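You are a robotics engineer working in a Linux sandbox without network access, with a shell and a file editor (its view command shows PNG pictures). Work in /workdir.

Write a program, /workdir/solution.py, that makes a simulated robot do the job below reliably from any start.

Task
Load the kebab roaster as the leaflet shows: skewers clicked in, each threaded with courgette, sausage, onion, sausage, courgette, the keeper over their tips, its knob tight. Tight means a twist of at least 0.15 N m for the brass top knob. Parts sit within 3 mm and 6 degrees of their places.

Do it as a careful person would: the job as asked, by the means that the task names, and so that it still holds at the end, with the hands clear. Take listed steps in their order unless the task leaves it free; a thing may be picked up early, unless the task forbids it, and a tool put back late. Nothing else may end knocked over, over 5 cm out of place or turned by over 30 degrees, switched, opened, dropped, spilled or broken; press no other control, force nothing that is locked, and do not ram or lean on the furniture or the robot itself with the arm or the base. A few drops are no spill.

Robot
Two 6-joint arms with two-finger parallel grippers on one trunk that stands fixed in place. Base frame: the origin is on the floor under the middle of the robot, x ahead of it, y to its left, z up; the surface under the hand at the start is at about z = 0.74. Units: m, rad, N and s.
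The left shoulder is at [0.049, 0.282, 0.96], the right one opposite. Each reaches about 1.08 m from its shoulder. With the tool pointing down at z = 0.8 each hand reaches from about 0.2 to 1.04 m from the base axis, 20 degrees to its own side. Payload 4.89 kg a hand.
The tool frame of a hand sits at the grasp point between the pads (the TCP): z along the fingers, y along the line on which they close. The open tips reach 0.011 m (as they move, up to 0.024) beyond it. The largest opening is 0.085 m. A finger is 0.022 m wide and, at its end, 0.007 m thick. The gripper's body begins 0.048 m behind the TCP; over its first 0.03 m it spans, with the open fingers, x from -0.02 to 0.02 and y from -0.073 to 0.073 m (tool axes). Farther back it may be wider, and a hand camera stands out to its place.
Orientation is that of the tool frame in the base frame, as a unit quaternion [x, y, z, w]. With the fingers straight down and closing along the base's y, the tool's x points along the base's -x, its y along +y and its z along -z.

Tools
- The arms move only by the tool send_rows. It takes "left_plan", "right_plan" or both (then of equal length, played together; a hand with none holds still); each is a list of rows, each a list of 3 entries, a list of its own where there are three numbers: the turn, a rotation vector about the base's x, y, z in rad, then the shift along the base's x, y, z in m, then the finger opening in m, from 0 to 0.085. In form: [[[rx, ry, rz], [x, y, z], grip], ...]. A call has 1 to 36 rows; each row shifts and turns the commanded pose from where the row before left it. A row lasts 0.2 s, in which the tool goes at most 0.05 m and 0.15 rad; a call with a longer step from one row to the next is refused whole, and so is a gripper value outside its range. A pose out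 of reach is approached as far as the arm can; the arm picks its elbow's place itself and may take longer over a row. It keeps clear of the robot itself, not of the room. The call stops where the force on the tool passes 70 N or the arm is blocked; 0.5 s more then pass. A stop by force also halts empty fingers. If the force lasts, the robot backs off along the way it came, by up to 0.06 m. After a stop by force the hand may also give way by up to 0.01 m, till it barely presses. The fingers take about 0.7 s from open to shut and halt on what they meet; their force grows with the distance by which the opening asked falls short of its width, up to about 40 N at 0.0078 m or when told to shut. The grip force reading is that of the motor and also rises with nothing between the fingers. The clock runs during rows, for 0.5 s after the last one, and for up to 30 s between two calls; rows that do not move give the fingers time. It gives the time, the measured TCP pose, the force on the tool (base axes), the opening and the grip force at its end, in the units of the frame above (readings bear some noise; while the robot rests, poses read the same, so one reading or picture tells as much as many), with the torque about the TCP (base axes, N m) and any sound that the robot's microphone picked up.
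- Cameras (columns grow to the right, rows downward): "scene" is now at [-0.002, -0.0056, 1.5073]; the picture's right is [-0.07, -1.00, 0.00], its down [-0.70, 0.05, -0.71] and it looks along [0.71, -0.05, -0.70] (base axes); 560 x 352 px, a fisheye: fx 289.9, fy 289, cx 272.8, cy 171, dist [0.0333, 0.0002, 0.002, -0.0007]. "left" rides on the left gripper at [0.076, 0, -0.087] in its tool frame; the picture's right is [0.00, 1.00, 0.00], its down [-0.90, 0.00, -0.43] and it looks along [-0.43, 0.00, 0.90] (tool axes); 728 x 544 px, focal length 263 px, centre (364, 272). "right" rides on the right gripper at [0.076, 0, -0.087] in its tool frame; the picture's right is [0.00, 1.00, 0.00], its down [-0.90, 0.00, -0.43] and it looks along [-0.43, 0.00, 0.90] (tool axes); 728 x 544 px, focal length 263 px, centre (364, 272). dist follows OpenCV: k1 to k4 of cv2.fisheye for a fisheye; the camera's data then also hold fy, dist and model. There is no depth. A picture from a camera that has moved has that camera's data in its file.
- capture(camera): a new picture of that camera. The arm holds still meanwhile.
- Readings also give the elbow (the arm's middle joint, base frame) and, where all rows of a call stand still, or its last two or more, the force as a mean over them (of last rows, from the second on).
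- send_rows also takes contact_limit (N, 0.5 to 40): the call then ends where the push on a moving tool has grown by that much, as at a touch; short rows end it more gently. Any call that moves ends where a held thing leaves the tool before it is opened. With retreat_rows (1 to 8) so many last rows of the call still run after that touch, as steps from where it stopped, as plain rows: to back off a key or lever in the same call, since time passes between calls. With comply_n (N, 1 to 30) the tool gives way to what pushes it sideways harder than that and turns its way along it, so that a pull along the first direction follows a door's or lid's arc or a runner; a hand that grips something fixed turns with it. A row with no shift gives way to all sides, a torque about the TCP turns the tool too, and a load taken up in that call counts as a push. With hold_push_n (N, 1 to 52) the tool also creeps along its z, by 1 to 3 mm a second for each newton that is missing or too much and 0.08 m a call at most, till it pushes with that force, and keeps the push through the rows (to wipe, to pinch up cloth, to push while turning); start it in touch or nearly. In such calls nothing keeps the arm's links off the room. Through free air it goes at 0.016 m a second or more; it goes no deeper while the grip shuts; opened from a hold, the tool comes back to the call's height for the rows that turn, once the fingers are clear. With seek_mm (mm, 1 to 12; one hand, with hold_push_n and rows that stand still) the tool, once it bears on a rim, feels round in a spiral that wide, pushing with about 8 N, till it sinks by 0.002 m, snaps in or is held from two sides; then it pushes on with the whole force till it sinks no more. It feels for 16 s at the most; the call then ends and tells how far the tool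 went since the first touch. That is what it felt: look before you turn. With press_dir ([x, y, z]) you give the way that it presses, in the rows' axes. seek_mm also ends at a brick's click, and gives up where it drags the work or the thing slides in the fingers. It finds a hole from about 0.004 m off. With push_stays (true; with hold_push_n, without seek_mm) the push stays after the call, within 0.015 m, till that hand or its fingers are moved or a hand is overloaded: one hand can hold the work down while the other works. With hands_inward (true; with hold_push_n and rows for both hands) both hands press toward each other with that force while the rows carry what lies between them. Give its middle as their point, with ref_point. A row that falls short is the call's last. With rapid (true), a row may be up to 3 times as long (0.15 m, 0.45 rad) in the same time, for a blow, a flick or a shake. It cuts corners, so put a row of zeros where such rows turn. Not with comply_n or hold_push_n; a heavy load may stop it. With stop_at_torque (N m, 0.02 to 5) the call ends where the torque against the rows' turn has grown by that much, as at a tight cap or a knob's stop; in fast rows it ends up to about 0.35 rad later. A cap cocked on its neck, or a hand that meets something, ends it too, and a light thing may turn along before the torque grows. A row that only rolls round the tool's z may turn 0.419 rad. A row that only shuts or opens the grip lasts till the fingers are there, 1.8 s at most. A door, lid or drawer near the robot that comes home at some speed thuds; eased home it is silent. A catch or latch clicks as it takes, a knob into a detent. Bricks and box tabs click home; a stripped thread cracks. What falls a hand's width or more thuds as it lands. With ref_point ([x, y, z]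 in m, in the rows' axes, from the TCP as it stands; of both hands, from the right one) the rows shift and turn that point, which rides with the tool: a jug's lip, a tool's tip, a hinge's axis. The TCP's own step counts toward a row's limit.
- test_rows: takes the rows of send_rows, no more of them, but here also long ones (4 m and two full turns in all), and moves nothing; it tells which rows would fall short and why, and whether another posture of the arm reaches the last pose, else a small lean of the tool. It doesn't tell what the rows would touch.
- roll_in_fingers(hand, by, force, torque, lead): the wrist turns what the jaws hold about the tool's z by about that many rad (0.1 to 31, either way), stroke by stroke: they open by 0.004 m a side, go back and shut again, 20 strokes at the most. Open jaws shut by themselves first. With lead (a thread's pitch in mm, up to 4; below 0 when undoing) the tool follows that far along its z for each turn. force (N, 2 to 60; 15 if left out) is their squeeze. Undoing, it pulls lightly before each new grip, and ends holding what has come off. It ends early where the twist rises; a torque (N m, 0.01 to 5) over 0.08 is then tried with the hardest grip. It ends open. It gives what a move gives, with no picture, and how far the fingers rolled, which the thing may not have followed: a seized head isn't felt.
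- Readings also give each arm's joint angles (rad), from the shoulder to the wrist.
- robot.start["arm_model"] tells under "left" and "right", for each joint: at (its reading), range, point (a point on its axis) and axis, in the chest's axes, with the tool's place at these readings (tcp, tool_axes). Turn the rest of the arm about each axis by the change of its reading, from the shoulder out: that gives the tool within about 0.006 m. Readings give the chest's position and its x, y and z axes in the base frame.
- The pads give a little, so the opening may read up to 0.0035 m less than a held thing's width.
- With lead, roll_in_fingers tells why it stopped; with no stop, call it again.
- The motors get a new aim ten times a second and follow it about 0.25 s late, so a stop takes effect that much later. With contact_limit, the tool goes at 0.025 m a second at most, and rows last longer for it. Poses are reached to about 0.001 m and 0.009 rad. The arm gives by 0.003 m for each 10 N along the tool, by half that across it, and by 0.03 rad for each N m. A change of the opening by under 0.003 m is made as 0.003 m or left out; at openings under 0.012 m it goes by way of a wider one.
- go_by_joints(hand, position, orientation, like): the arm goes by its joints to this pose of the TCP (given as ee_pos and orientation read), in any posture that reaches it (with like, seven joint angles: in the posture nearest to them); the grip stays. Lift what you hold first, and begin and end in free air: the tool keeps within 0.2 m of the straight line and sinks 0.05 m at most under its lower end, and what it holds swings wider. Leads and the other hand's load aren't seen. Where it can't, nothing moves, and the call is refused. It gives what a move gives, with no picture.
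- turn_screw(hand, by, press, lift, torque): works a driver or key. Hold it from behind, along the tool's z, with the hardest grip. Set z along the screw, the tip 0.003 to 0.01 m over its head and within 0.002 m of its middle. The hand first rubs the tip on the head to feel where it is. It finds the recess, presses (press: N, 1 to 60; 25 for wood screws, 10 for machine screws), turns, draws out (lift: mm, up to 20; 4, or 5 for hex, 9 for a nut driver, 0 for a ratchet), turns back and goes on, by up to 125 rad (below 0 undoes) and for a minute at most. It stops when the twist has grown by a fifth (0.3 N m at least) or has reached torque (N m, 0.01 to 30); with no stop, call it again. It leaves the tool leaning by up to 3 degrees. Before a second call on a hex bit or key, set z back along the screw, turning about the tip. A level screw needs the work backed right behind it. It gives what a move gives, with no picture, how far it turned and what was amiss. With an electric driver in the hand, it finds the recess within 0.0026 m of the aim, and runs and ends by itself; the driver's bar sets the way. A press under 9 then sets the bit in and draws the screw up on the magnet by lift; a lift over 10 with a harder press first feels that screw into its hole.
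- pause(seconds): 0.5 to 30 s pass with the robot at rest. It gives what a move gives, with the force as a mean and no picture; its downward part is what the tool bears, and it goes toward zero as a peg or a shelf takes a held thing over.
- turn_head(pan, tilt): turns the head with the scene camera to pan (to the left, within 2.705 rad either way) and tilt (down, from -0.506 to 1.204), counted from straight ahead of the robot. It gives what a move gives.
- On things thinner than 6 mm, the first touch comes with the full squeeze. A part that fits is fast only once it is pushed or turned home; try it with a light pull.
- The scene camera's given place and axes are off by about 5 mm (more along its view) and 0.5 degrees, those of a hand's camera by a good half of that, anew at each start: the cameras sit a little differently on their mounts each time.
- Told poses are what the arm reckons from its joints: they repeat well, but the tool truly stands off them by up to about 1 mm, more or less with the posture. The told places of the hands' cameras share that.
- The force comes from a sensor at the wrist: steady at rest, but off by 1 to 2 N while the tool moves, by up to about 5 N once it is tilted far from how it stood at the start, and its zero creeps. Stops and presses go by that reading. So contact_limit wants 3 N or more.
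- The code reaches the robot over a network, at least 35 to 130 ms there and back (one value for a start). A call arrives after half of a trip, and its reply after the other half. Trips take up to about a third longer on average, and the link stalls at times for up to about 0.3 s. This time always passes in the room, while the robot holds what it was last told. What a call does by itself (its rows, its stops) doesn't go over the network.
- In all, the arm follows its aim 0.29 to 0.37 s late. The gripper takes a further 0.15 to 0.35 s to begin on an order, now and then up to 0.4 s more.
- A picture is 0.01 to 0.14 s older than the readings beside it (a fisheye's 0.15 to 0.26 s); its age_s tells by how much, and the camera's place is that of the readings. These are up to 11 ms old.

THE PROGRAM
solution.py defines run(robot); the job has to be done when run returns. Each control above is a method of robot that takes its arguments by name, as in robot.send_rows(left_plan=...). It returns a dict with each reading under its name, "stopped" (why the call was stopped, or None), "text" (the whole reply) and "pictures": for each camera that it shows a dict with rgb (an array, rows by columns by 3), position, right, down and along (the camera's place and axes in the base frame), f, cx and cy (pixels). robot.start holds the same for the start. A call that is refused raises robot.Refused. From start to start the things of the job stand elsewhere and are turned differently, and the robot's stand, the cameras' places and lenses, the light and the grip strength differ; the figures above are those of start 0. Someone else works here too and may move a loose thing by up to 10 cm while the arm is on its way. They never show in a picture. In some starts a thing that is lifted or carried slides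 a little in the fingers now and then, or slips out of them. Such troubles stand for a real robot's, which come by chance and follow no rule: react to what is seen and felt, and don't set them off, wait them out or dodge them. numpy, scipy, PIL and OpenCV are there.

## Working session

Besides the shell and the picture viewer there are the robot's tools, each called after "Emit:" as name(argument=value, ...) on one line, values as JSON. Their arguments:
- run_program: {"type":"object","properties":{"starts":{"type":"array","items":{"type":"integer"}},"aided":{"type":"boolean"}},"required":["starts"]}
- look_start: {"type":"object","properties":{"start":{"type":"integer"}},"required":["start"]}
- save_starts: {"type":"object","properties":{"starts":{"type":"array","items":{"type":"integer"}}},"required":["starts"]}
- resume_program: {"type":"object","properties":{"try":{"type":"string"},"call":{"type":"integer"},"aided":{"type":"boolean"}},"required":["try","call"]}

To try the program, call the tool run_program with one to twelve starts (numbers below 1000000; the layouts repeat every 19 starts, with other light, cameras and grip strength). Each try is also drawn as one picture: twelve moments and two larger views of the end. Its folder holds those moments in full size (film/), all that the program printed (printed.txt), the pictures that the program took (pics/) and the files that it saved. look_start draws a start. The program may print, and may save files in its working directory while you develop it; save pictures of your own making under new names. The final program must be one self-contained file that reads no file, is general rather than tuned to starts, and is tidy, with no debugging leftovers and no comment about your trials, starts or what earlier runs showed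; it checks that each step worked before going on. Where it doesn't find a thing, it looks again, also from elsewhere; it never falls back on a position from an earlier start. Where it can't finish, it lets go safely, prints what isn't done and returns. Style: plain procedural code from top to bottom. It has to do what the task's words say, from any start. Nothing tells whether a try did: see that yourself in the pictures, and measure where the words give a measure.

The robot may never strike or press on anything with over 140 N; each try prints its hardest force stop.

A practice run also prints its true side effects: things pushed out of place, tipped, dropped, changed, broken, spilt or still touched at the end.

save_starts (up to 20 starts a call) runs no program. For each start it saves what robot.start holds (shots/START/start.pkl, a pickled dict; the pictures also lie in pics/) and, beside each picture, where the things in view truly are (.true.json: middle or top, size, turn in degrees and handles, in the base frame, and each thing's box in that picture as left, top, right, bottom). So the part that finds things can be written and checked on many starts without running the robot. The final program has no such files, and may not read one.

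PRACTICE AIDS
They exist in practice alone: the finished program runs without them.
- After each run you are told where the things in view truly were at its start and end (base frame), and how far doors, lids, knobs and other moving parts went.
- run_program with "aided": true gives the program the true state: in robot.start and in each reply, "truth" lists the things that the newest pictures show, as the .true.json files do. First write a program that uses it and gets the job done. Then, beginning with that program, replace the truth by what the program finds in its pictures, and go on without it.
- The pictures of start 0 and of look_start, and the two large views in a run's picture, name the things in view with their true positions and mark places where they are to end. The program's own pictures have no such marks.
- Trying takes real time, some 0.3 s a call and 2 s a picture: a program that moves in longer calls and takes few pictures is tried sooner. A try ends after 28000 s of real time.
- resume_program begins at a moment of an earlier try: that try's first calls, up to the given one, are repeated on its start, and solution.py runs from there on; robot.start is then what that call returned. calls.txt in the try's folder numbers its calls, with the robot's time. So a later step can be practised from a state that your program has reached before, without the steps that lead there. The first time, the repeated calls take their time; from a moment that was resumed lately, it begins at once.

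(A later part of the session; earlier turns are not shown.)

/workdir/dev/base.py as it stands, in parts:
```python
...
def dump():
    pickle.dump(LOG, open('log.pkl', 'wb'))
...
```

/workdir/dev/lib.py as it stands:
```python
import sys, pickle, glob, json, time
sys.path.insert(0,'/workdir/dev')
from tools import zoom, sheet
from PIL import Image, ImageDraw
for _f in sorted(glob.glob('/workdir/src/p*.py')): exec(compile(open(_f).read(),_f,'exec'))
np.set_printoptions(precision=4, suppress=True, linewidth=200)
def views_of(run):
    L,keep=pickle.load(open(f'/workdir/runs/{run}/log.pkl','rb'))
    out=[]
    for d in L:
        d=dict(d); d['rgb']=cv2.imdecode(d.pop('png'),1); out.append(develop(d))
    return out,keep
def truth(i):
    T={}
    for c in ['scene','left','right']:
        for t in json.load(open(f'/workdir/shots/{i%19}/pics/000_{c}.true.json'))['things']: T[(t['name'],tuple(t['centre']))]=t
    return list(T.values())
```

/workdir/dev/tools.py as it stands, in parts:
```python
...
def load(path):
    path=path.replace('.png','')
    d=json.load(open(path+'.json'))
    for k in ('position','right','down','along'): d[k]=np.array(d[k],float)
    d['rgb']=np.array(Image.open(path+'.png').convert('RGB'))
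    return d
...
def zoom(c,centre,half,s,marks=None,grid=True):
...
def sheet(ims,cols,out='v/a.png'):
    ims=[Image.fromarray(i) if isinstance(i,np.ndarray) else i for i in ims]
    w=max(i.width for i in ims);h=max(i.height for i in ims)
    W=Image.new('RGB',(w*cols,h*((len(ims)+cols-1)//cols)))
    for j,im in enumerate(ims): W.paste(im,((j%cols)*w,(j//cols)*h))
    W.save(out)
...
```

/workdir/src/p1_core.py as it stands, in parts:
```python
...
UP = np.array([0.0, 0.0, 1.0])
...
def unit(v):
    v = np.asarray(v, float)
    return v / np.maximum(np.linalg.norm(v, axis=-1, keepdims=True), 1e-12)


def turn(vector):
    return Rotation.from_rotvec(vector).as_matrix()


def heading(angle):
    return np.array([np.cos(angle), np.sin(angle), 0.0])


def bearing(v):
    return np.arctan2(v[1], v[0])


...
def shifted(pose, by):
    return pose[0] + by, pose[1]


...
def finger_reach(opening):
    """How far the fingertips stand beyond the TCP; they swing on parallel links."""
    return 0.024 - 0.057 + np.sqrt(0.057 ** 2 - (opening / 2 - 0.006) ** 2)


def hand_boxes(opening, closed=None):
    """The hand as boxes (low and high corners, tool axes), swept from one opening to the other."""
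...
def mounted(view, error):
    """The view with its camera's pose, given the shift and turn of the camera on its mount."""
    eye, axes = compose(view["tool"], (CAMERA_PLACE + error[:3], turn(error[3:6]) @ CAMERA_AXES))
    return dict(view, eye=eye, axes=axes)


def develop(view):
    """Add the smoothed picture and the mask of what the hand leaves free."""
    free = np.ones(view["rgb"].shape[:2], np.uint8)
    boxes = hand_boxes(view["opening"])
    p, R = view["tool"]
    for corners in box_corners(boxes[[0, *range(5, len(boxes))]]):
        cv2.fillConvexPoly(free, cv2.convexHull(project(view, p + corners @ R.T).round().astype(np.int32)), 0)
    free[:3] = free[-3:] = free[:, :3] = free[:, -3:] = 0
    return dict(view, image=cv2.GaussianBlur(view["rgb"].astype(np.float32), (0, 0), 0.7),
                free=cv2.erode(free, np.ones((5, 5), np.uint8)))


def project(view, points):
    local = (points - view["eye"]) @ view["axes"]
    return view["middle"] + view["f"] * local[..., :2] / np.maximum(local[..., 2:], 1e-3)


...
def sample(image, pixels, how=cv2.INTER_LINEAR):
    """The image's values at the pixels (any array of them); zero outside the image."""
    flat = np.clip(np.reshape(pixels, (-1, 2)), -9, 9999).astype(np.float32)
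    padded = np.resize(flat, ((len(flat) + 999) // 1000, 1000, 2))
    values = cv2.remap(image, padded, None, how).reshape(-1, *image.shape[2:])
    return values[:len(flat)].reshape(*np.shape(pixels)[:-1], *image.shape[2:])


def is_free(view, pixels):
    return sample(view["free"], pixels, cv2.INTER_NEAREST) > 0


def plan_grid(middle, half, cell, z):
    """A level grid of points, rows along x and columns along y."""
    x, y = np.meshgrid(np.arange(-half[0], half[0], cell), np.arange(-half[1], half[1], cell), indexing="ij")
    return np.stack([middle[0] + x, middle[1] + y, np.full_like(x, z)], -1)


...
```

View /workdir/v/a.png

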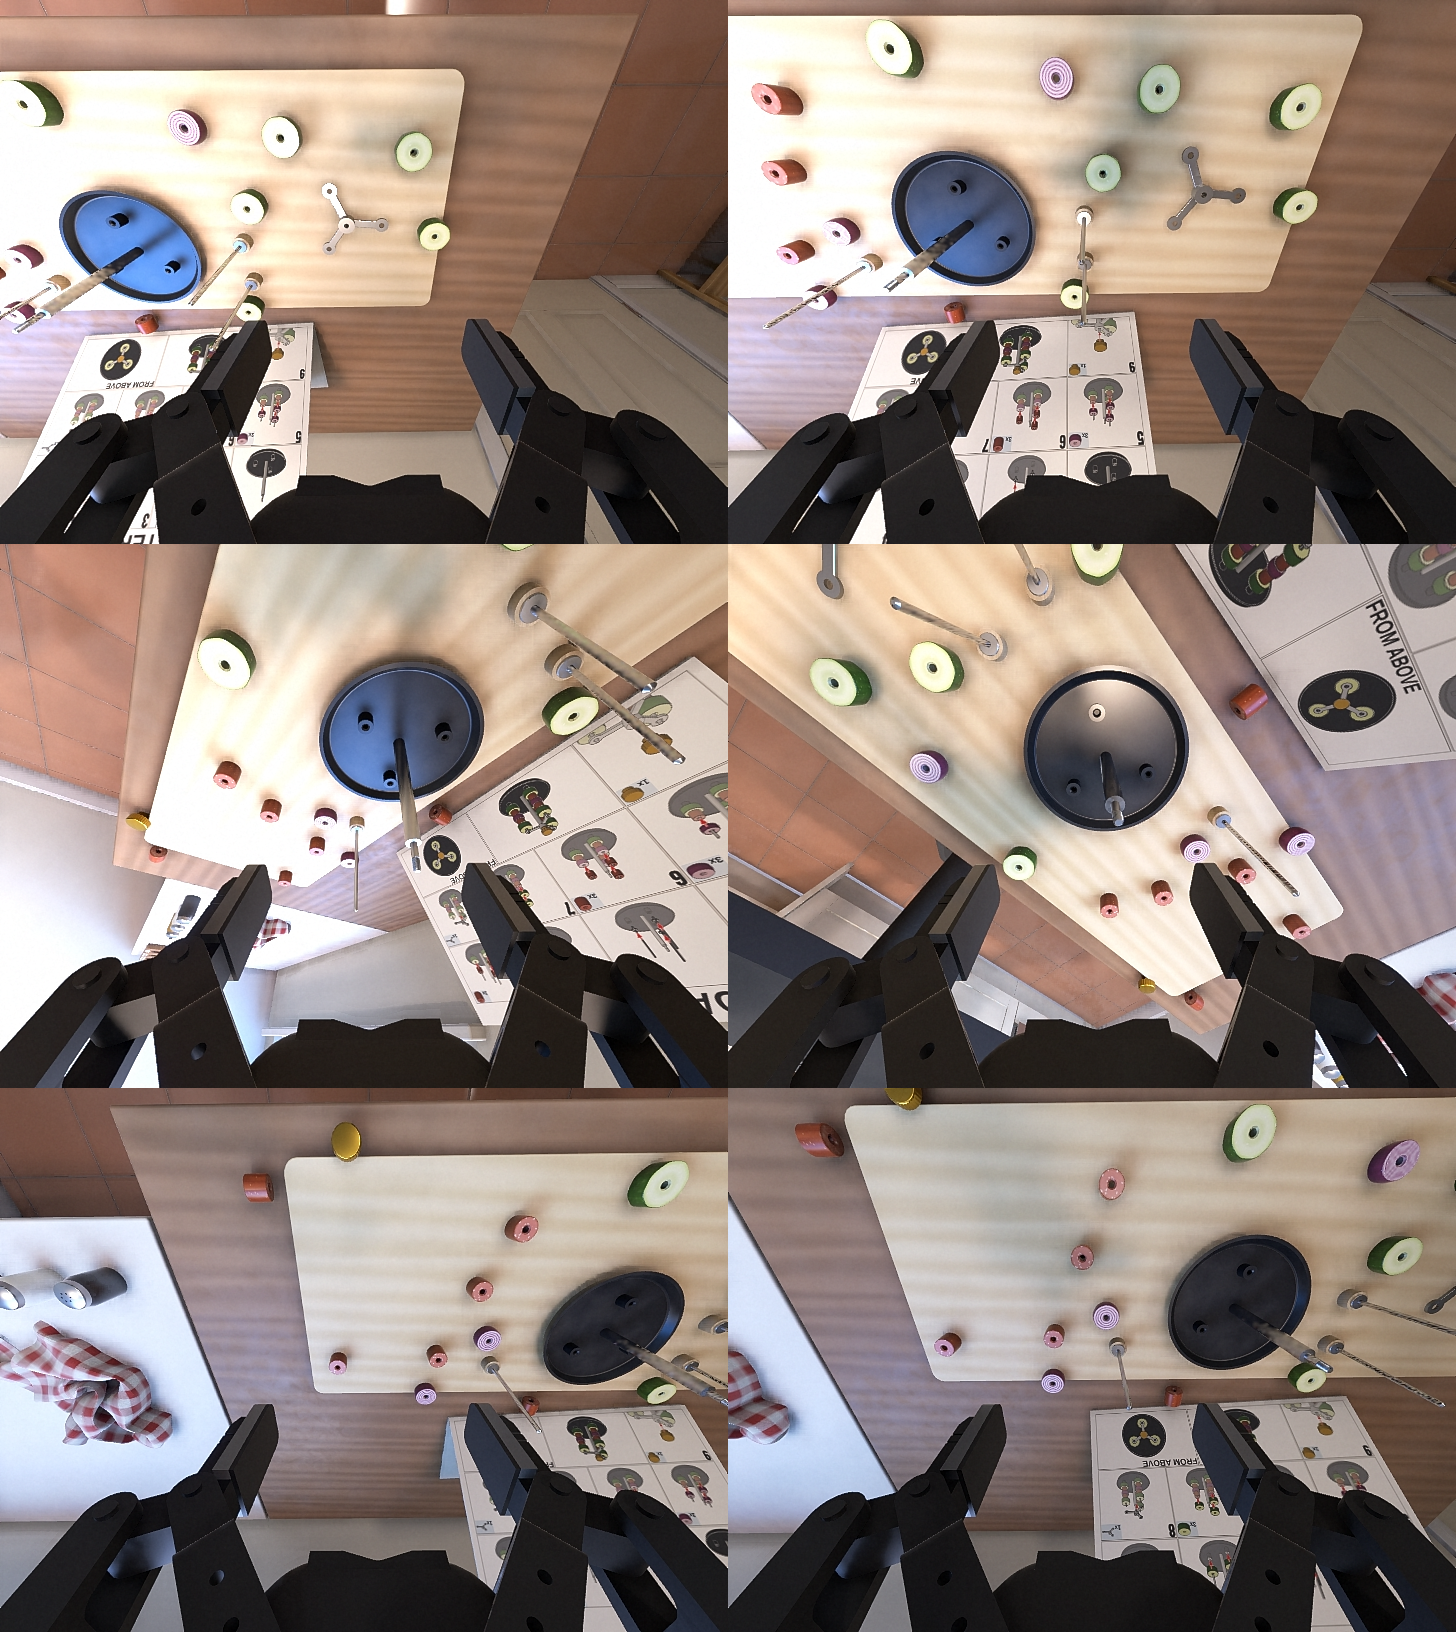

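```bash
cd /workdir; cat dev/cal0.py dev/dim1.py; cat > dev/t1.py <<'EOF'
exec(open('/workdir/dev/lib.py').read())
V,keep=views_of('008_start8')
ims=[]
for i,c in ((3,(250,350)),(3,(490,350)),(7,(250,350)),(3,(380,205))):
    ims.append(zoom(V[i],c,*( (50,7) if c[1]>300 else (88,4))))
sheet(ims,2)
EOF
python3 dev/t1.py
```

```text
import sys; sys.path.insert(0,'dev')
from fit0 import *
NOM=np.column_stack([[0,1,0],[-0.90286,0,-0.42993],[-0.42993,0,0.90286]]); POS=np.array([0.076,0,-0.087])
def corrected(c,e,src):
    A=np.column_stack([c['right'],c['down'],c['along']]); p=c['position']
    if src=='ee':
        h=c['hand'];R=Rot.from_quat(c['read'][h+'_orientation']).as_matrix(); p=np.array(c['read'][h+'_ee_pos'])+R@POS; A=R@NOM
    R=A@NOM.T
    A=R@Rot.from_rotvec(e[3:6]).as_matrix()@NOM
    return dict(c,position=p+R@e[:3],right=A[:,0],down=A[:,1],along=A[:,2],cx=363.5,cy=271.5,f=c['f']*(1+e[6]))
flat=[(0.78,-0.421,.776),(0.78,-0.19,.776),(0.867,-0.278,.769),(0.634,0.11,.769),(0.592,-0.263,.776),(0.801,0.142,.772),(0.666,0.199,.772),(0.713,0.091,.772)]
rad=[.0133,.0133,.018,.018,.0133,.021,.021,.021]
for run in ['003_start0','003_start19']:
  L=[prep(c) for c in pickle.load(open(f'runs/{run}/log.pkl','rb')) if c['hand']=='right']
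  for src in ['cam','ee']:
    def outline(x):
        out=[]
        for c in L:
            v=corrected(c,x[:7],src); Ps=[];Ts=[]
            P,T,o=ring(x[7:10],UP,x[10],80); Ps.append(P);Ts.append(T)
            ok=[(o@unit(v['position']-x[7:10]))<0.5]
            for i in range(8):
                P,T,o=ring(x[11+4*i:14+4*i],UP,x[14+4*i],24); Ps.append(P);Ts.append(T)
                ok.append(proj(v,P)[:,1]<300)
            out.append((v,np.vstack(Ps),np.vstack(Ts),np.concatenate(ok)))
        return out
    x0=np.r_[np.zeros(7),0.779,-0.069,0.772,0.083,np.c_[flat,rad].ravel()]
    sg=np.r_[[.003,.003,1e-5],[.005]*3,1e-6,[.005]*4,[.002]*32]
    x,info=fit(outline,x0,sg,[8,8,6,4,3,2,1.5,1.5])
    print(run,src,'e',x[:7]*1000,'roaster',x[7:11],'rms',np.sqrt(np.average(np.minimum(info['res']**2,1),weights=info['w'])))
    print(' sd',np.sqrt(np.diag(info['cov']))[:7]*1000)
    print(' per view',np.array([np.sqrt(np.average(np.minimum(r**2,1),weights=w)) for r,w in zip(np.split(info['res'],info['split']),np.split(info['w'],info['split']))]))
    if src=='cam': print(x[11:].reshape(-1,4))
    pickle.dump([corrected(c,x[:7],src) for c in L],open(f'dev/cal_{run}_{src}.pkl','wb'))
import sys; sys.path.insert(0,'dev')
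from fit0 import *
L=pickle.load(open('dev/L0.pkl','rb'))
def cyl(v,c,r,z0,z1,n=24,top=True,bot=True):
    c=np.array([c[0],c[1],0.]); out=[]
    if top:
        P,T,o=ring(c+z1*UP,UP,r,n); out.append((P,T,np.ones(n,bool)))
    if bot:
        P,T,o=ring(c+z0*UP,UP,r,n); out.append((P,T,((v['position']-P)*o).sum(1)>0))
    P,T=flanks(v['position'],c,UP,r,z0+.1*(z1-z0),z1-.1*(z1-z0),6); out.append((P,T,np.ones(12,bool)))
    return out
def pack(v,parts):
    P,T,ok=[np.concatenate(a) for a in zip(*parts)]
    uv=proj(v,P); ok=ok&((uv[:,1]<305)|((abs(uv[:,0]-364)<80)&(uv[:,1]<435)))
    return v,P,T,ok
def o1(x):
    out=[]
    for v in L:
        parts=[]
        for k in range(3):
            a=x[2]+k*2*np.pi/3; c=x[:2]+x[3]*np.array([np.cos(a),np.sin(a)])
            parts+=cyl(v,c,x[4],x[5],x[6])
            P,T,o=ring(np.r_[c,x[6]],UP,x[7],12); parts.append((P,T,np.ones(12,bool)))
        out.append(pack(v,parts))
    return out
x,i=fit(o1,[0.7803,-0.07,np.pi,0.048,0.007,0.758,0.771,0.0035],[.002,.002,.05,.002,.002,.003,.003,.001],[5,4,3,2,2,1.5]); print('sockets xy,yaw,R,r,z0,z1,rh',x)
def o2(x):
    return [pack(v,cyl(v,x[:2],x[2],0.80,x[3],bot=False)+cyl(v,x[:2],x[4],x[3],x[5],bot=False,n=12)) for v in L]
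x,i=fit(o2,[0.7803,-0.07,0.006,0.891,0.003,0.914],[.002]*6,[5,4,3,2,2,1.5]); print('post r,zs,r2,ztop',x)
for c in [(0.8355,0.08),(0.7696,0.0805),(0.8355,-0.219)]:
    def o3(x):
        return [pack(v,cyl(v,x[:2],x[2],0.752,x[3])+[(*ring(np.r_[x[:2],x[5]],UP,x[4],20)[:2],np.ones(20,bool))]+cyl(v,x[6:8],x[8],0.78,x[9],bot=False,n=8)) for v in L]
    x,i=fit(o3,[*c,0.0105,0.765,0.0075,0.767,*c,0.002,0.891],[.002]*10,[5,4,3,2,2,1.5]); print('holder r,h, collar r,z, rod xy r top',x)
def o4(x):
    out=[]
    for v in L:
        P,T,o=ring(np.r_[x[:2],x[3]],UP,x[2],80); out.append(pack(v,[(P,T,o@unit(v['position']-P[0])<0.3)]))
    return out
x,i=fit(o4,[0.7803,-0.07,0.0875,0.77],[.002]*4,[4,3,2,2,1.5]); print('rim',x)
def o5(x):
    return [pack(v,cyl(v,x[:2],x[2],x[3],x[4])) for v in L]
x,i=fit(o5,[0.6435,-0.125,0.014,0.763,0.774],[.002]*5,[5,4,3,2,2,1.5]); print('knob',x)
```

View /workdir/v/a.png

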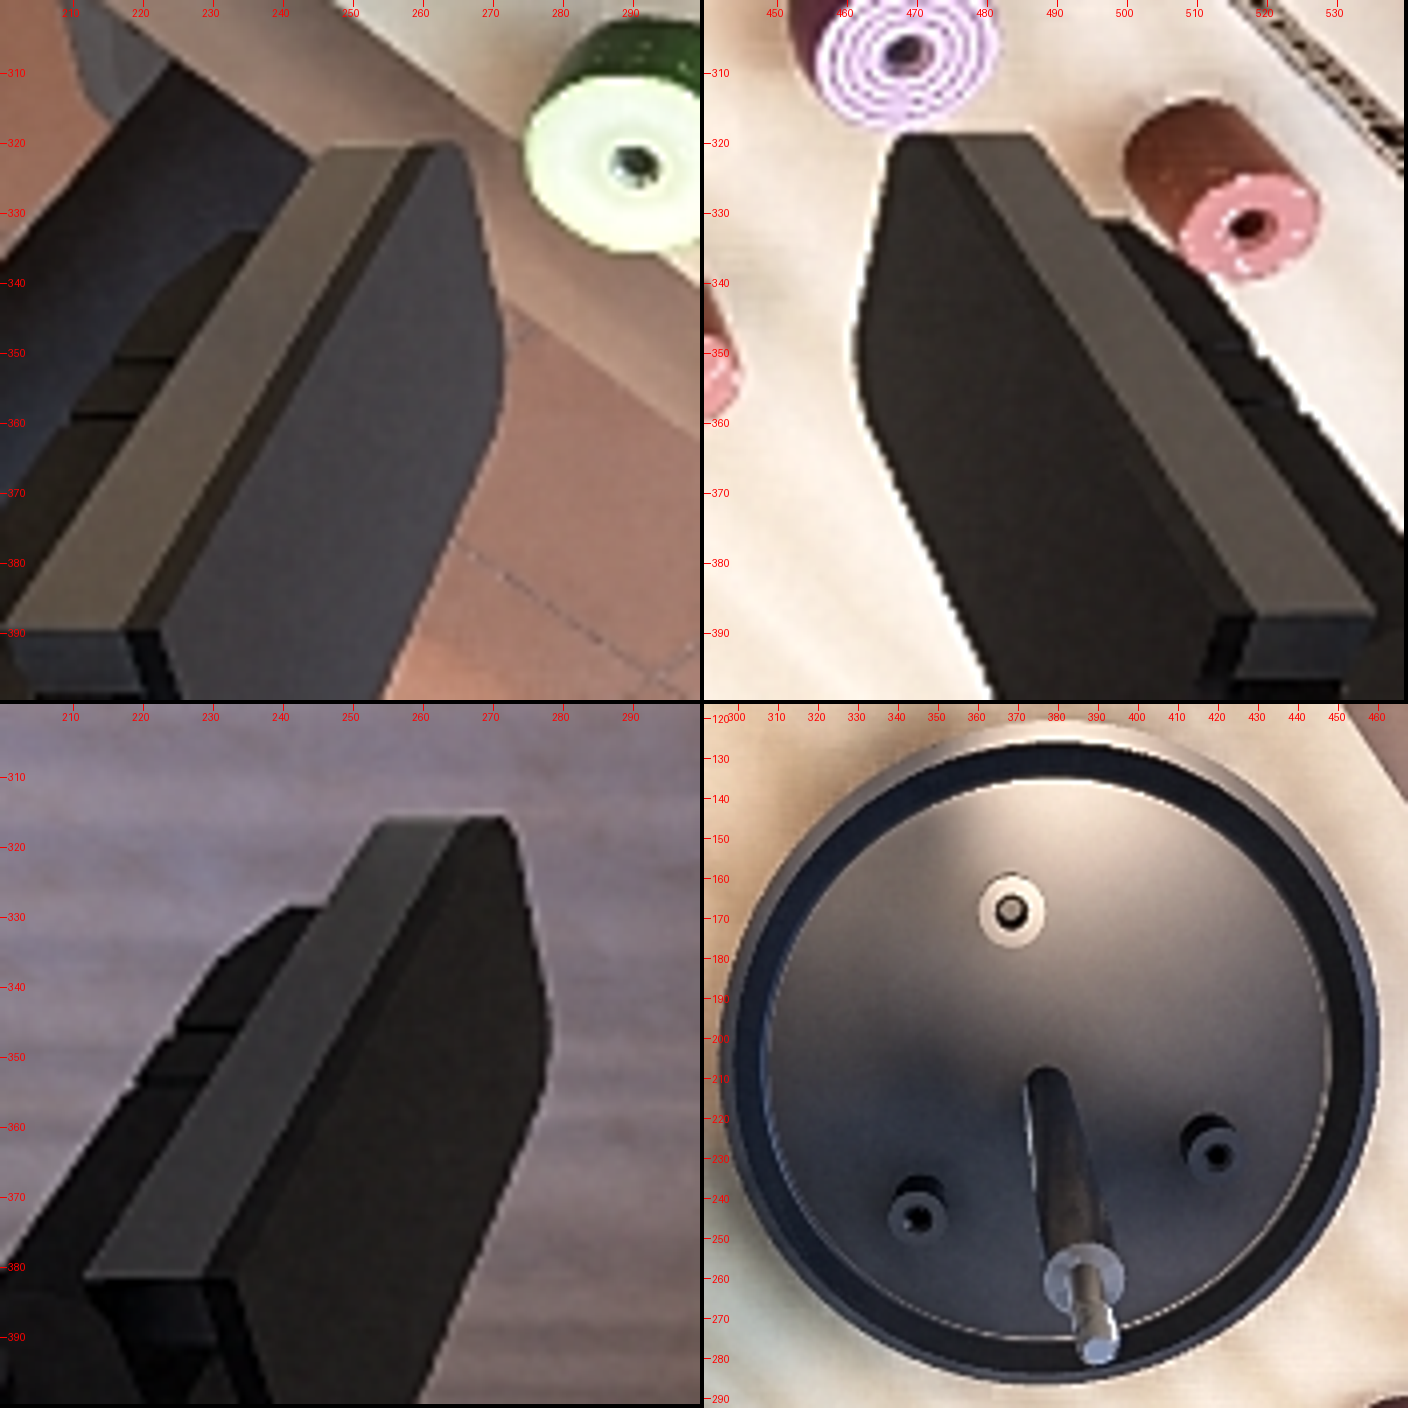

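```bash
cd /workdir; python3 - <<'EOF'
s=open('src/p1_core.py').read()
a=s.index('def develop(view):'); b=s.index('def project(view, points):')
s=s[:a]+'''def develop(view):
    """Add the smoothed picture and its edge field: the edges' strength (0 to 1), at twice their angle."""
    image = cv2.GaussianBlur(16 * np.sqrt(view["rgb"].astype(np.float32) + 4), (0, 0), 0.7)
    du, dv = (cv2.Sobel(image, -1, *way, scale=1 / 8) for way in ((1, 0), (0, 1)))
    energy = (du * du + dv * dv).sum(2)
    grain = 3.0 + 2.5 * np.sqrt(np.median(energy))
    field = np.dstack([(du * du - dv * dv).sum(2), 2 * (du * dv).sum(2)]) / (energy + grain ** 2)[..., None]
    return dict(view, image=image, field=field, grain=grain)


'''+s[b:]
a=s.index('def is_free(view, pixels):'); b=s.index('def plan_grid(')
s=s[:a]+'''def in_sight(view, points):
    """Which points lie in the picture and not behind the hand."""
    inside = (abs(project(view, points) - view["middle"]) < view["middle"] - 4).all(-1)
    p, R = view["tool"]
    eye, rays = (view["eye"] - p) @ R, (points - view["eye"]) @ R + 1e-9
    for box in hand_boxes(view["opening"])[[0, *range(5, 13)]]:
        enter, leave = (box[0] - 0.0005 - eye) / rays, (box[1] + 0.0005 - eye) / rays
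        inside &= np.minimum(enter, leave).max(-1) > np.minimum(np.maximum(enter, leave).min(-1), 1)
    return inside & (rays @ (R.T @ view["axes"][:, 2]) > 0.02)


'''+s[b:]
open('src/p1_core.py','w').write(s)
EOF
cat > src/p2_fit.py <<'EOF'


# ---------------------------------------------------------------- shapes and their outlines

def make_shape(cylinders=(), rings=(), lines=()):
    """A shape from upright cylinders (x, y, radius, low, high), rings (x, y, radius, z) and straight lines."""
    points, tangents = [], []
    for x, y, radius, z in [*rings, *[(*c[:3], z) for c in cylinders for z in c[3:]]]:
        count = int(np.clip(radius / 0.0004, 10, 90))
        out = np.array([heading(angle) for angle in np.arange(count) * 2 * np.pi / count])
        points.append([x, y, z] + radius * out)
        tangents.append(np.cross(UP, out))
    for a, b in np.reshape(lines, (-1, 2, 3)):
        points.append(np.linspace(a, b, int(np.clip(np.linalg.norm(b - a) / 0.002, 3, 50))))
        tangents.append(np.tile(unit(b - a), (len(points[-1]), 1)))
    flanks = [(x, y, z, side * radius) for x, y, radius, low, high in cylinders for side in (-1, 1)
              for z in np.linspace(low, high, int(np.clip((high - low) / 0.003, 0, 20)) + 2)[1:-1]]
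    return dict(points=np.vstack(points), tangents=np.vstack(tangents), flanks=np.reshape(flanks, (-1, 4)),
                solids=np.reshape(cylinders, (-1, 5)))


def behind(view, points, shape, pose):
    """Which points the shape hides."""
    points = (points - pose[0]) @ pose[1]
    rays = (view["eye"] - pose[0]) @ pose[1] - points + 1e-9
    x, y, radius, low, high = shape["solids"].T[..., None]
    enter, leave = np.sort([(z - points[:, 2]) / rays[:, 2] for z in (low + 2e-4, high - 2e-4)], 0).clip(0, 1)
    dx, dy = points[:, 0] - x, points[:, 1] - y
    t = np.clip(-(dx * rays[:, 0] + dy * rays[:, 1]) / (rays[:, :2] ** 2).sum(1), enter, leave)
    return ((leave > enter) & (np.hypot(dx + t * rays[:, 0], dy + t * rays[:, 1]) < radius - 1e-5)).any(0)


def outline(view, shape, pose, others=()):
    """The shape's visible edges: their points, and their normals in the picture."""
    middles, radii = shape["flanks"][:, :3], shape["flanks"][:, 3:]
    toward = ((view["eye"] - pose[0]) @ pose[1] - middles) * [1, 1, 0]
    k = np.clip(radii / np.linalg.norm(toward, axis=1, keepdims=True), -1, 1)
    flanks = middles + radii * (k * unit(toward) + np.sqrt(1 - k * k) * np.cross(UP, unit(toward)))
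    points = pose[0] + np.vstack([shape["points"], flanks]) @ pose[1].T
    tangents = np.vstack([shape["tangents"], np.tile(UP, (len(flanks), 1))]) @ pose[1].T
    seen = in_sight(view, points) | shape.get("of_hand", False)
    for blocker in [(shape, pose), *others]:
        seen &= ~behind(view, points, *blocker)
    along = unit(project(view, points + 1e-4 * tangents) - project(view, points))
    return points[seen], along[seen, ::-1] * [1, -1]


def match(view, points, normals):
    """How well the picture's edges agree with each point of an outline, from -1 to 1."""
    doubled = np.stack([normals[:, 0] ** 2 - normals[:, 1] ** 2, 2 * normals[:, 0] * normals[:, 1]], 1)
    return (sample(view["field"], project(view, points)) * doubled).sum(-1)


def edge_terms(view, points, normals, reach):
    """For each point of an outline: pixels to the nearest edge, its weight, and pixels gained per metre moved."""
    steps = np.arange(-reach - 1, reach + 1.01, 0.5)
    line = project(view, points)[:, None] + steps[:, None] * normals[:, None]
    profile = sum(sample(view["image"], line + k * normals[:, None, ::-1] * [1, -1], cv2.INTER_CUBIC)
                  for k in (-1, 0, 1)) / 3
    slope = np.linalg.norm(profile[:, 2:] - profile[:, :-2], axis=2)
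    before, here, after = slope[:, :-2], slope[:, 1:-1], slope[:, 2:]
    strength = (here >= before) * (here >= after) * here ** 2 / (here ** 2 + view["grain"] ** 2)
    best = np.arange(len(points)), (strength * here ** 0.3 * np.exp(-0.5 * (steps[2:-2] / reach) ** 2)).argmax(1)
    offsets = steps[2:-2][best[1]] + 0.25 * ((before - after) / np.minimum(before - 2 * here + after, -1e-6))[best]
    local = (points - view["eye"]) @ view["axes"]
    gains = np.column_stack([normals, -(normals * local[:, :2]).sum(1) / local[:, 2]]) * view["f"] / local[:, 2:]
    return offsets.clip(-reach, reach), strength[best], gains @ view["axes"].T


def robust_step(J, offsets, weights, x, sigma, reach):
    """The change of the parameters x that best explains the offsets, with x held to zero by sigma."""
    scale, step = max(reach / 3, 0.4), np.zeros(len(x))
    for _ in range(6):
        w = weights / (scale ** 2 + (offsets - J @ step) ** 2) / 4
        step = np.linalg.solve(J.T @ (J * w[:, None]) + np.diag(1 / sigma ** 2), J.T @ (w * offsets) - x / sigma ** 2)
    return step


def fit_pose(views, shape, pose, sigma, reaches=(4, 3, 2, 1.5), others=(), axes=np.eye(3)):
    """The pose that lays the outline on the edges; sigma is how far it may shift along and turn about the axes."""
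    x, now = np.zeros(6), pose
    for reach in reaches:
        terms = []
        for view in views:
            points, normals = outline(view, shape, now, others)
            if len(points):
                offsets, weights, gains = edge_terms(view, points, normals, reach)
                terms.append((np.hstack([gains @ axes, np.cross(points - now[0], gains) @ axes]), offsets, weights))
        if terms:
            x = x + robust_step(*map(np.concatenate, zip(*terms)), x, np.array(sigma) + 1e-7, reach)
            now = pose[0] + axes @ x[:3], turn(axes @ x[3:]) @ pose[1]
    return now


def scores(views, shape, pose, shifts=np.zeros((1, 3)), others=()):
    """The share of the outline that the pictures bear out, for each shift of the shape."""
    total, count = np.zeros(len(shifts)), 10
    for view in views:
        points, normals = outline(view, shape, pose, others)
        if len(points):
            total += match(view, points + shifts[:, None], normals).sum(1)
            count += len(points)
    return total / count


def best_shift(views, shape, pose, half, cell, others=()):
    """The best score within a level square round the pose, and the pose that has it."""
    shifts = plan_grid((0, 0), (half, half), cell, 0).reshape(-1, 3)
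    found = scores(views, shape, pose, shifts, others)
    return found.max(), shifted(pose, shifts[found.argmax()])
EOF
cat > src/p3_room.py <<'EOF'


# ---------------------------------------------------------------- the things of the job

# Heights on the roaster count from its foot.
SOCKET_TOP, POST_SHOULDER, STUD_TOP = 0.0186, 0.1405, 0.164
SOCKETS = 0.048 * np.array([heading(angle) for angle in np.radians([180, 60, -60])])


def roaster_shape(d=(0.0877, 0.0176, 0.0853, 0.0077, 0.0077, 0.0186, 0.0033, 0.0065, 0.1405, 0.003, 0.164, 0.048, 0.0877, 0.0, 0.078)):
    S = SOCKETS / 0.048 * d[11]
    return make_shape([(0, 0, d[12], d[13], d[3]), (0, 0, d[7], d[3], d[8]), (0, 0, d[9], d[8], d[10]),
                       *[(x, y, d[4], d[3], d[5]) for x, y, _ in S]],
                      [(0, 0, d[0], d[1]), (0, 0, d[2], d[1]), *[(x, y, d[6], d[5]) for x, y, _ in S]])


def pad_shape(width, d=(0.011, 0.011, 0.0, 0.0, 0.0075)):
    """The edges of the finger pads that the hand's camera sees."""
    y, z = width / 2 + d[2], finger_reach(width) + d[3]
    lines = np.array([[[-d[0], y, z - 0.034], [-d[0], y, z - 0.006]], [[-0.005, y, z], [0.006, y, z]],
                      [[d[1], y + 0.002, z], [d[1], y + 0.006, z]], [[d[1], y + d[4], z - 0.03], [d[1], y + d[4], z - 0.001]]])
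    return dict(make_shape(lines=[lines, lines * [1, -1, 1]]), of_hand=True)


def calibrate(views, roaster, shape=None, pads=pad_shape):
    """Fit the place of a camera on its mount, and with it the roaster's pose."""
    sigma = np.array([0.003] * 3 + [0.006] * 3 + [0.01, 0.01, 0.01, 1e-6, 1e-6, 0.1])
    x = np.zeros(12)
    for reach in (7, 7, 5, 4, 3, 2, 2, 1.5, 1.5):
        now = roaster[0] + x[6:9], turn(x[9:]) @ roaster[1]
        terms = []
        for view in views:
            view = mounted(view, x[:6])
            R = view["tool"][1]
            for form, pose, is_roaster in ((shape, now, 1), (pads(view["opening"]), view["tool"], 0)):
                points, normals = outline(view, form, pose)
                offsets, weights, gains = edge_terms(view, points, normals, reach)
                J = np.hstack([-gains @ R, -np.cross(points - view["eye"], gains) @ R,
                               is_roaster * gains, is_roaster * np.cross(points - now[0], gains)])
                terms.append((J, offsets, weights * (1 if is_roaster else 0.3)))
        x += robust_step(*map(np.concatenate, zip(*terms)), x, sigma, reach)
    return x[:6], (roaster[0] + x[6:9], turn(x[9:]) @ roaster[1]), terms
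EOF
cat >> dev/lib.py <<'EOF'
ROUGH={0:(0.7804,-0.07),1:(.694,-.024),2:(.734,.08),3:(.682,-.116),4:(.826,-.06),8:(.742,.068),13:(.79,-.108),14:(.786,.072),17:(.73,.088)}
def draw(view, items, centre=None, half=60, s=5):
    P=[outline(view,sh,po)[0] for sh,po in items]
    uv=project(view,np.vstack(P)) if P else np.zeros((0,2))
    if centre is None: centre=project(view,items[0][1][0])
    return zoom(view,centre,half,s,uv,grid=False)
EOF
cat > dev/t2.py <<'EOF'
exec(open('/workdir/dev/lib.py').read())
sh=roaster_shape(); out={}
for i in (1,2,3,4,8,13,14,17):
    V,_=views_of(f'008_start{i}')
    for h,W in (('left',V[:6]),('right',V[6:])):
        t=time.time()
        r0=(np.r_[ROUGH[i],0.752],np.eye(3))
        s,r0=best_shift(W[2:],sh,r0,0.02,0.002)
        m,r,terms=calibrate(W[1:],r0,sh)
        W=[mounted(v,m) for v in W]
        rms=[np.sqrt(np.average(np.minimum(o**2,1),weights=w+1e-9)) for J,o,w in terms]
        print(i,h,'%.2f'%s,'mount',(m*1000).round(1),'C',r[0],'yaw %.2f'%np.degrees(bearing(r[1][:,0])),'sc %.2f'%scores(W[2:],sh,r)[0],'rms',np.round(rms[::2],2),np.round(np.mean(rms[1::2]),2),'grain %.1f'%W[2]['grain'],'%.1fs'%(time.time()-t))
        out[i,h]=(m,r)
pickle.dump(out,open('dev/cal.pkl','wb'))
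EOF
python3 dev/t2.py
```

```text
1 left 0.51 mount [-0.3 -0.9  4.3  4.2  0.6 -9.2] C [ 0.6805 -0.0194  0.7526] yaw 0.37 sc 0.65 rms [0.67 0.7  0.66 0.68 0.66] 0.68 grain 5.8 0.2s
1 right 0.48 mount [ 2.6  0.8 -1.3 -2.3 -0.7 -0.2] C [ 0.6808 -0.02    0.7533] yaw 0.17 sc 0.63 rms [0.71 0.7  0.63 0.71 0.64] 0.66 grain 6.6 0.2s
2 left 0.56 mount [ 1.3 -0.7  2.1 -3.3 -1.4 -5.5] C [0.731  0.0809 0.752 ] yaw 0.67 sc 0.63 rms [0.71 0.71 0.69 0.68 0.7 ] 0.69 grain 7.7 0.2s
2 right 0.59 mount [ 1.4  0.1 -0.2  2.9 -4.   8.1] C [0.7305 0.0794 0.7505] yaw -0.38 sc 0.62 rms [0.72 0.72 0.71 0.72 0.69] 0.66 grain 7.3 0.2s
3 left 0.64 mount [ -1.7   0.9  -1.7   2.6   5.1 -11.8] C [ 0.681  -0.1205  0.7544] yaw 0.44 sc 0.69 rms [0.71 0.7  0.7  0.73 0.69] 0.74 grain 6.1 0.2s
3 right 0.40 mount [ 6.1  1.4 -3.8  2.3 -0.6  7.2] C [ 0.6809 -0.1205  0.752 ] yaw -0.52 sc 0.62 rms [0.71 0.71 0.7  0.69 0.68] 0.7 grain 7.0 0.2s
4 left 0.43 mount [ -2.1   2.    3.7  -2.6   3.7 -13.5] C [ 0.8312 -0.0697  0.7555] yaw 0.64 sc 0.64 rms [0.7  0.69 0.67 0.7  0.67] 0.58 grain 7.1 0.2s
4 right 0.47 mount [ 2.9  0.7 -7.7  0.5  0.1  3.5] C [ 0.8306 -0.0705  0.7484] yaw -0.46 sc 0.64 rms [0.71 0.67 0.71 0.71 0.67] 0.69 grain 7.1 0.2s
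8 left 0.50 mount [-0.2 -1.8  5.  -3.3  1.  -0.1] C [0.7306 0.0782 0.7529] yaw 0.69 sc 0.67 rms [0.68 0.71 0.64 0.65 0.66] 0.75 grain 6.4 0.2s
8 right 0.42 mount [ 0.2 -2.1  3.2  2.1 -4.7 11.9] C [0.7297 0.0808 0.7522] yaw -0.26 sc 0.60 rms [0.71 0.68 0.69 0.68 0.67] 0.7 grain 7.1 0.2s
13 left 0.50 mount [-1.1  2.8 -2.7 -2.3 -2.1 -4.2] C [ 0.7803 -0.1216  0.7568] yaw 0.38 sc 0.69 rms [0.68 0.69 0.77 0.7  0.68] 0.6 grain 6.3 0.2s
13 right 0.50 mount [ 1.   1.3  1.6 -2.2 -0.4  7.2] C [ 0.7805 -0.1209  0.7528] yaw -0.47 sc 0.64 rms [0.7  0.7  0.67 0.73 0.7 ] 0.72 grain 6.5 0.2s
14 left 0.50 mount [ 2.4  1.   0.4  0.4  0.7 -6.1] C [0.7813 0.0802 0.7529] yaw 0.49 sc 0.67 rms [0.7  0.7  0.68 0.66 0.69] 0.73 grain 6.0 0.2s
14 right 0.36 mount [ 3.6  0.4 -0.8 -0.4  4.7 -2.4] C [0.7806 0.0805 0.7531] yaw 0.06 sc 0.63 rms [0.67 0.7  0.65 0.68 0.68] 0.75 grain 6.5 0.2s
17 left 0.58 mount [ -0.2   1.5  -1.    5.3  -1.9 -11.4] C [0.7311 0.0806 0.7524] yaw 0.82 sc 0.63 rms [0.68 0.73 0.66 0.68 0.64] 0.7 grain 7.3 0.2s
17 right 0.53 mount [ 0.8  1.5  5.3  1.   0.1 10.1] C [0.7309 0.0804 0.7513] yaw -0.14 sc 0.65 rms [0.74 0.73 0.73 0.77 0.72] 0.71 grain 6.1 0.2s
```

```bash
cd /workdir; cat > dev/t3.py <<'EOF'
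exec(open('/workdir/dev/lib.py').read())
cal=pickle.load(open('dev/cal.pkl','rb')); sh=roaster_shape()
V,_=views_of('008_start8'); ims=[]
for k in (1,2,5,9):
    m,r=cal[8,V[k]['hand']]; v=mounted(V[k],m)
    ims.append(draw(v,[(sh,r)],half=88,s=4))
sheet(ims,2)
EOF
python3 dev/t3.py
```

```text
(no output)
```

View /workdir/v/a.png

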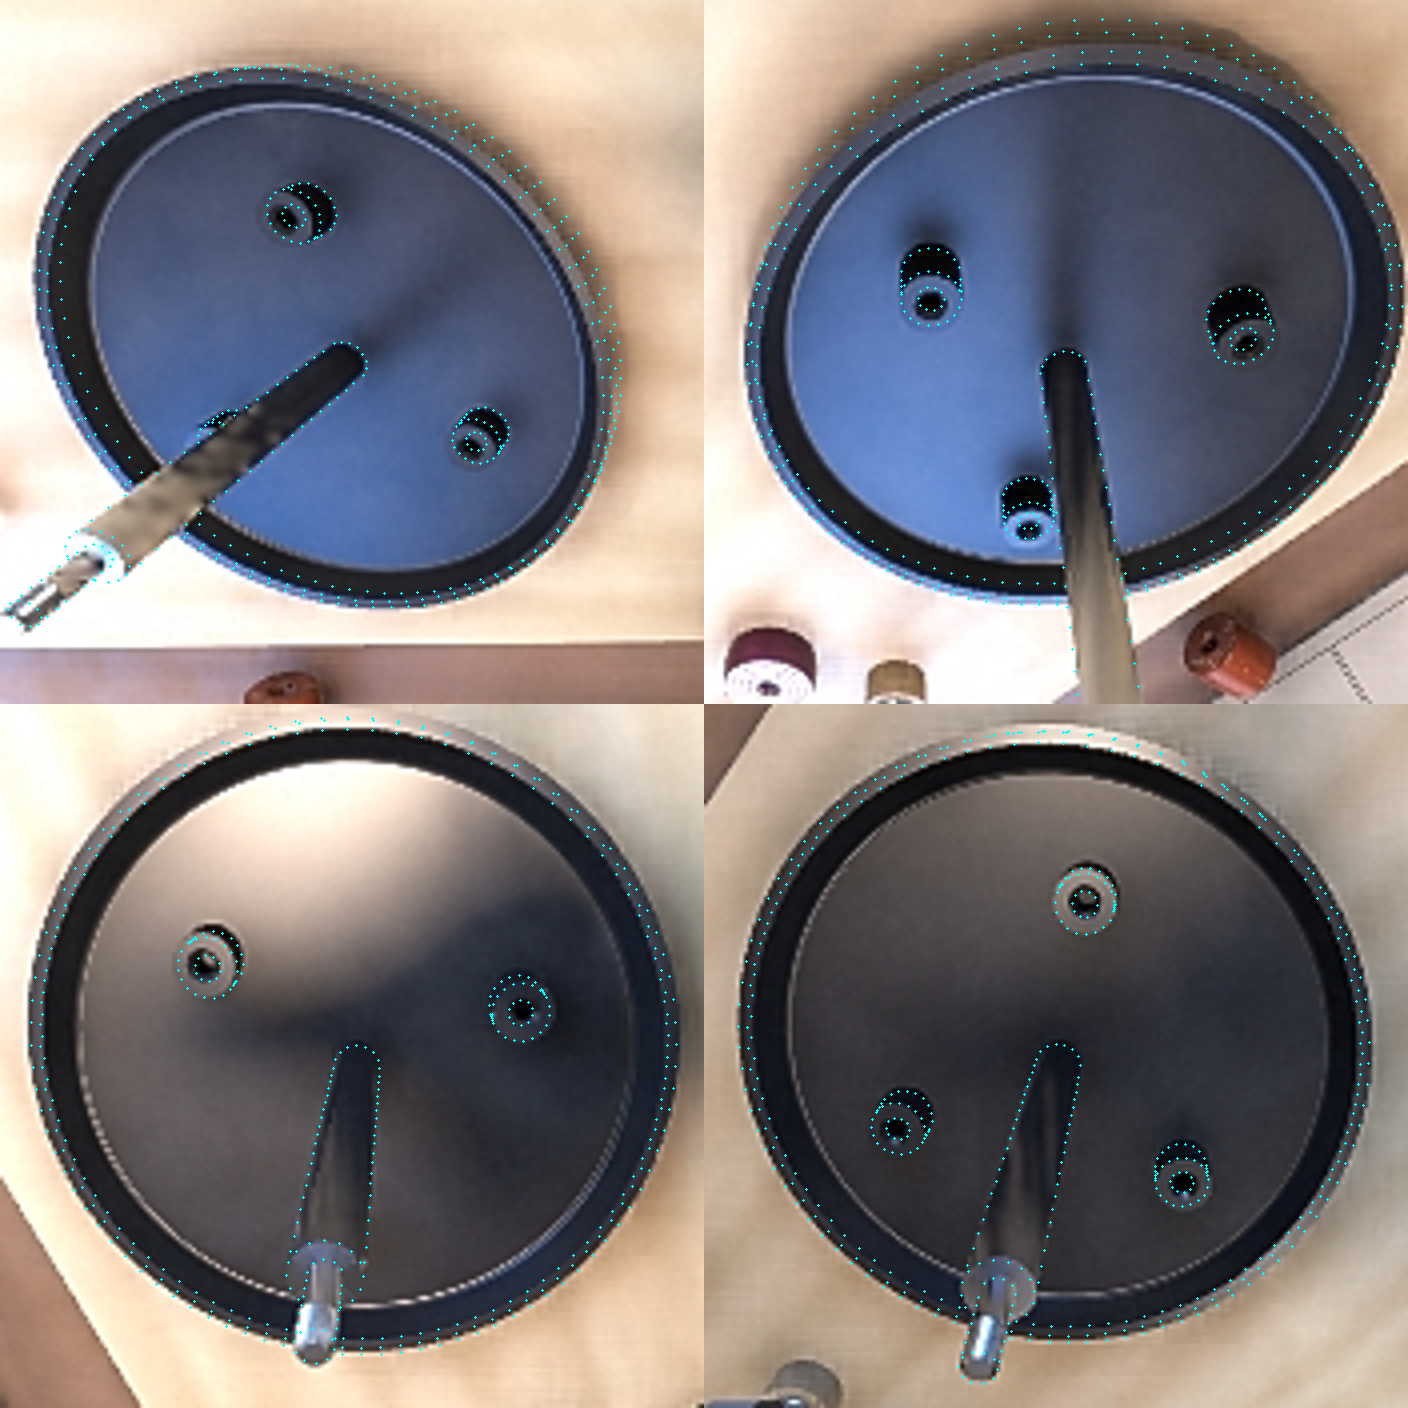

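```bash
cd /workdir; python3 - <<'EOF'
s=open('src/p3_room.py').read()
a=s.index('def roaster_shape('); b=s.index('def pad_shape')
s=s[:a]+'''def roaster_shape(d=(0.0877, 0.0176, 0.0842, 0.0077, 0.0075, 0.0186, 0.0036, 0.0065, 0.1405, 0.003, 0.164, 0.048, 0.076, 0.0176, 0.0077)):
    S = SOCKETS / 0.048 * d[11]
    return make_shape([(0, 0, d[7], d[3], d[8]), (0, 0, d[9], d[8], d[10]),
                       *[(x, y, d[4], d[3], d[5]) for x, y, _ in S]],
                      [(0, 0, d[0], d[1]), (0, 0, d[2], d[13]), (0, 0, d[12], d[14]), *[(x, y, d[6], d[5]) for x, y, _ in S]])


'''+s[b:]
open('src/p3_room.py','w').write(s)
EOF
cat >> dev/lib.py <<'EOF'
def dim_step(make, d, items, reach=1.5, free=None):
    """items: (view, pose). one Gauss-Newton step on the dimensions d"""
    global in_sight, behind
    d=np.array(d,float); free=range(len(d)) if free is None else free
    sh=make(d); alts=[]
    for k in free:
        for e in (1e-7,-1e-7):
            y=d.copy(); y[k]+=e; a=make(y)
            if len(a['points'])==len(sh['points']) and len(a['flanks'])==len(sh['flanks']): break
        alts.append((a,e))
    T=[]; a0,b0=in_sight,behind
    for v,pose in items:
        P,N=outline(v,sh,pose)
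        if not len(P): continue
        in_sight=lambda v,p:np.ones(len(p),bool); behind=lambda v,p,*a:np.zeros(len(p),bool)
        A=outline(v,sh,pose)[0]; idx=np.array([np.abs(A-p).sum(1).argmin() for p in P])
        D=[(outline(v,a,pose)[0][idx]-P)/e for a,e in alts]
        in_sight,behind=a0,b0
        o,w,g=edge_terms(v,P,N,reach)
        T.append((np.stack([(x*g).sum(1) for x in D],1),o,w))
    J,o,w=map(np.concatenate,zip(*T))
    st=robust_step(J,o,w,np.zeros(J.shape[1]),np.full(J.shape[1],0.002),reach)
    d[list(free)]+=st
    return d, np.sqrt(np.average(np.minimum(o**2,1),weights=w))
EOF
cat > dev/t4.py <<'EOF'
exec(open('/workdir/dev/lib.py').read())
cal=pickle.load(open('dev/cal.pkl','rb'))
D={i:views_of(f'008_start{i}')[0] for i in (1,2,3,4,8,13,14,17)}
d=np.array(roaster_shape.__defaults__[0]); e=np.array(pad_shape.__defaults__[0])
for it in range(7):
    sh=roaster_shape(d); items=[]; pit=[]
    for (i,h),(m,r) in list(cal.items()):
        W=D[i][1:6] if h=='left' else D[i][7:]
        m,r,terms=calibrate(W,r,sh,lambda w:pad_shape(w,e)); cal[i,h]=m,r
        items+=[(mounted(v,m),r) for v in W]; pit+=[(mounted(v,m),v['tool']) for v in W[:2]]
    for reach in (3,2,1.5):
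        d,rms=dim_step(roaster_shape,d,items,reach,[k for k in range(15) if k!=1])
        e,rms2=dim_step(lambda e:pad_shape(0.085,e),e,pit,reach)
    print((d*1000).round(2),round(rms,3),(e*1000).round(2),round(rms2,3))
for k,(m,r) in cal.items(): print(k,(m*1000).round(1),r[0],'%.2f'%np.degrees(bearing(r[1][:,0])))
print(np.mean([m for m,r in cal.values()],0)*1000,np.std([m for m,r in cal.values()],0)*1000,np.mean([r[0][2] for m,r in cal.values()]),np.std([r[0][2] for m,r in cal.values()]))
pickle.dump(cal,open('dev/cal.pkl','wb'))
EOF
python3 dev/t4.py
```

```text
[ 87.86  17.6   83.77   8.7    7.94  23.03   2.8    6.37 141.26   2.91 164.18  48.05  77.85  17.64   9.13] 0.454 [13.39  6.66  1.75  3.44  8.77] 0.561
[ 87.87  17.6   83.76   8.86   7.95  23.17   2.86   6.36 141.4    2.85 164.44  48.05  77.82  17.69   9.3 ] 0.428 [12.71  7.2   1.41  2.65  8.72] 0.328
[ 87.89  17.6   83.76   8.93   7.95  23.24   2.85   6.36 141.45   2.82 164.71  48.05  77.82  17.76   9.38] 0.428 [12.06  7.67  1.11  1.97  8.68] 0.328
[ 87.9   17.6   83.76   8.98   7.95  23.3    2.86   6.36 141.49   2.78 165.1   48.05  77.82  17.82   9.44] 0.429 [11.55  8.05  0.86  1.42  8.64] 0.33
[ 87.92  17.6   83.76   9.02   7.95  23.34   2.86   6.36 141.52   2.74 165.8   48.05  77.83  17.86   9.48] 0.432 [11.16  8.37  0.68  0.98  8.6 ] 0.326
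[ 87.93  17.6   83.77   9.04   7.95  23.36   2.86   6.36 141.53   2.68 166.58  48.06  77.83  17.89   9.51] 0.433 [10.83  8.62  0.52  0.61  8.57] 0.322
[ 87.94  17.6   83.77   9.06   7.95  23.38   2.86   6.36 141.55   2.67 166.7   48.06  77.84  17.91   9.54] 0.433 [10.33  9.03  0.29  0.07  8.52] 0.318
(1, 'left') [-0.1 -0.1  4.3  5.2 -4.4 -1.5] [ 0.6803 -0.0193  0.7539] -0.07
(1, 'right') [ 3.3  0.5 -1.2 -3.9 -2.   0.8] [ 0.6807 -0.0199  0.7519] 0.05
(2, 'left') [ 1.3 -0.2  2.2 -2.5 -3.9  0.3] [0.7305 0.0809 0.7523] 0.32
(2, 'right') [ 1.3 -0.7 -0.4  1.1 -7.6  1.7] [0.73   0.0792 0.7516] -0.15
(3, 'left') [-1.6  2.   2.   4.7 -0.6 -1.8] [ 0.6802 -0.12    0.7526] -0.04
(3, 'right') [ 6.3  0.5 -3.8  0.7 -4.6  0.4] [ 0.6805 -0.1203  0.7526] -0.08
(4, 'left') [-1.6  2.6  6.8 -3.3 -2.2 -4.5] [ 0.8305 -0.0695  0.7526] 0.05
(4, 'right') [  3.    0.2 -10.1  -1.2  -3.3   0.5] [ 0.8302 -0.0702  0.7512] -0.14
(8, 'left') [ 0.1 -0.7  5.8 -1.6 -5.4  9.4] [0.7304 0.0779 0.7541] -0.04
(8, 'right') [ 0.3 -2.6  3.3  1.3 -8.4  7.6] [0.7294 0.0803 0.7525] 0.06
(13, 'left') [-0.8  3.5 -0.4 -2.2 -4.4 -1.4] [ 0.7802 -0.1211  0.753 ] 0.03
(13, 'right') [ 2.   0.6  2.  -3.2 -6.5  0.6] [ 0.7803 -0.1208  0.7524] -0.04
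(14, 'left') [ 2.5  1.5  0.6  0.3 -2.3 -0.4] [0.7811 0.0804 0.753 ] 0.01
(14, 'right') [ 4.6  0.4 -1.  -0.6  1.  -2.7] [0.7806 0.0807 0.7526] 0.12
(17, 'left') [ 0.   2.5  0.1  6.3 -7.8 -1.4] [0.7305 0.0806 0.753 ] 0.04
(17, 'right') [ 0.7  1.4  5.6  0.7 -1.3  7.9] [0.7309 0.0801 0.7508] -0.00
[ 1.3405  0.7163  0.9836  0.1056 -3.987   0.9735] [2.1397 1.4621 4.014  2.9993 2.6223 3.8353] 0.7525048215098282 0.000832395690367597
```

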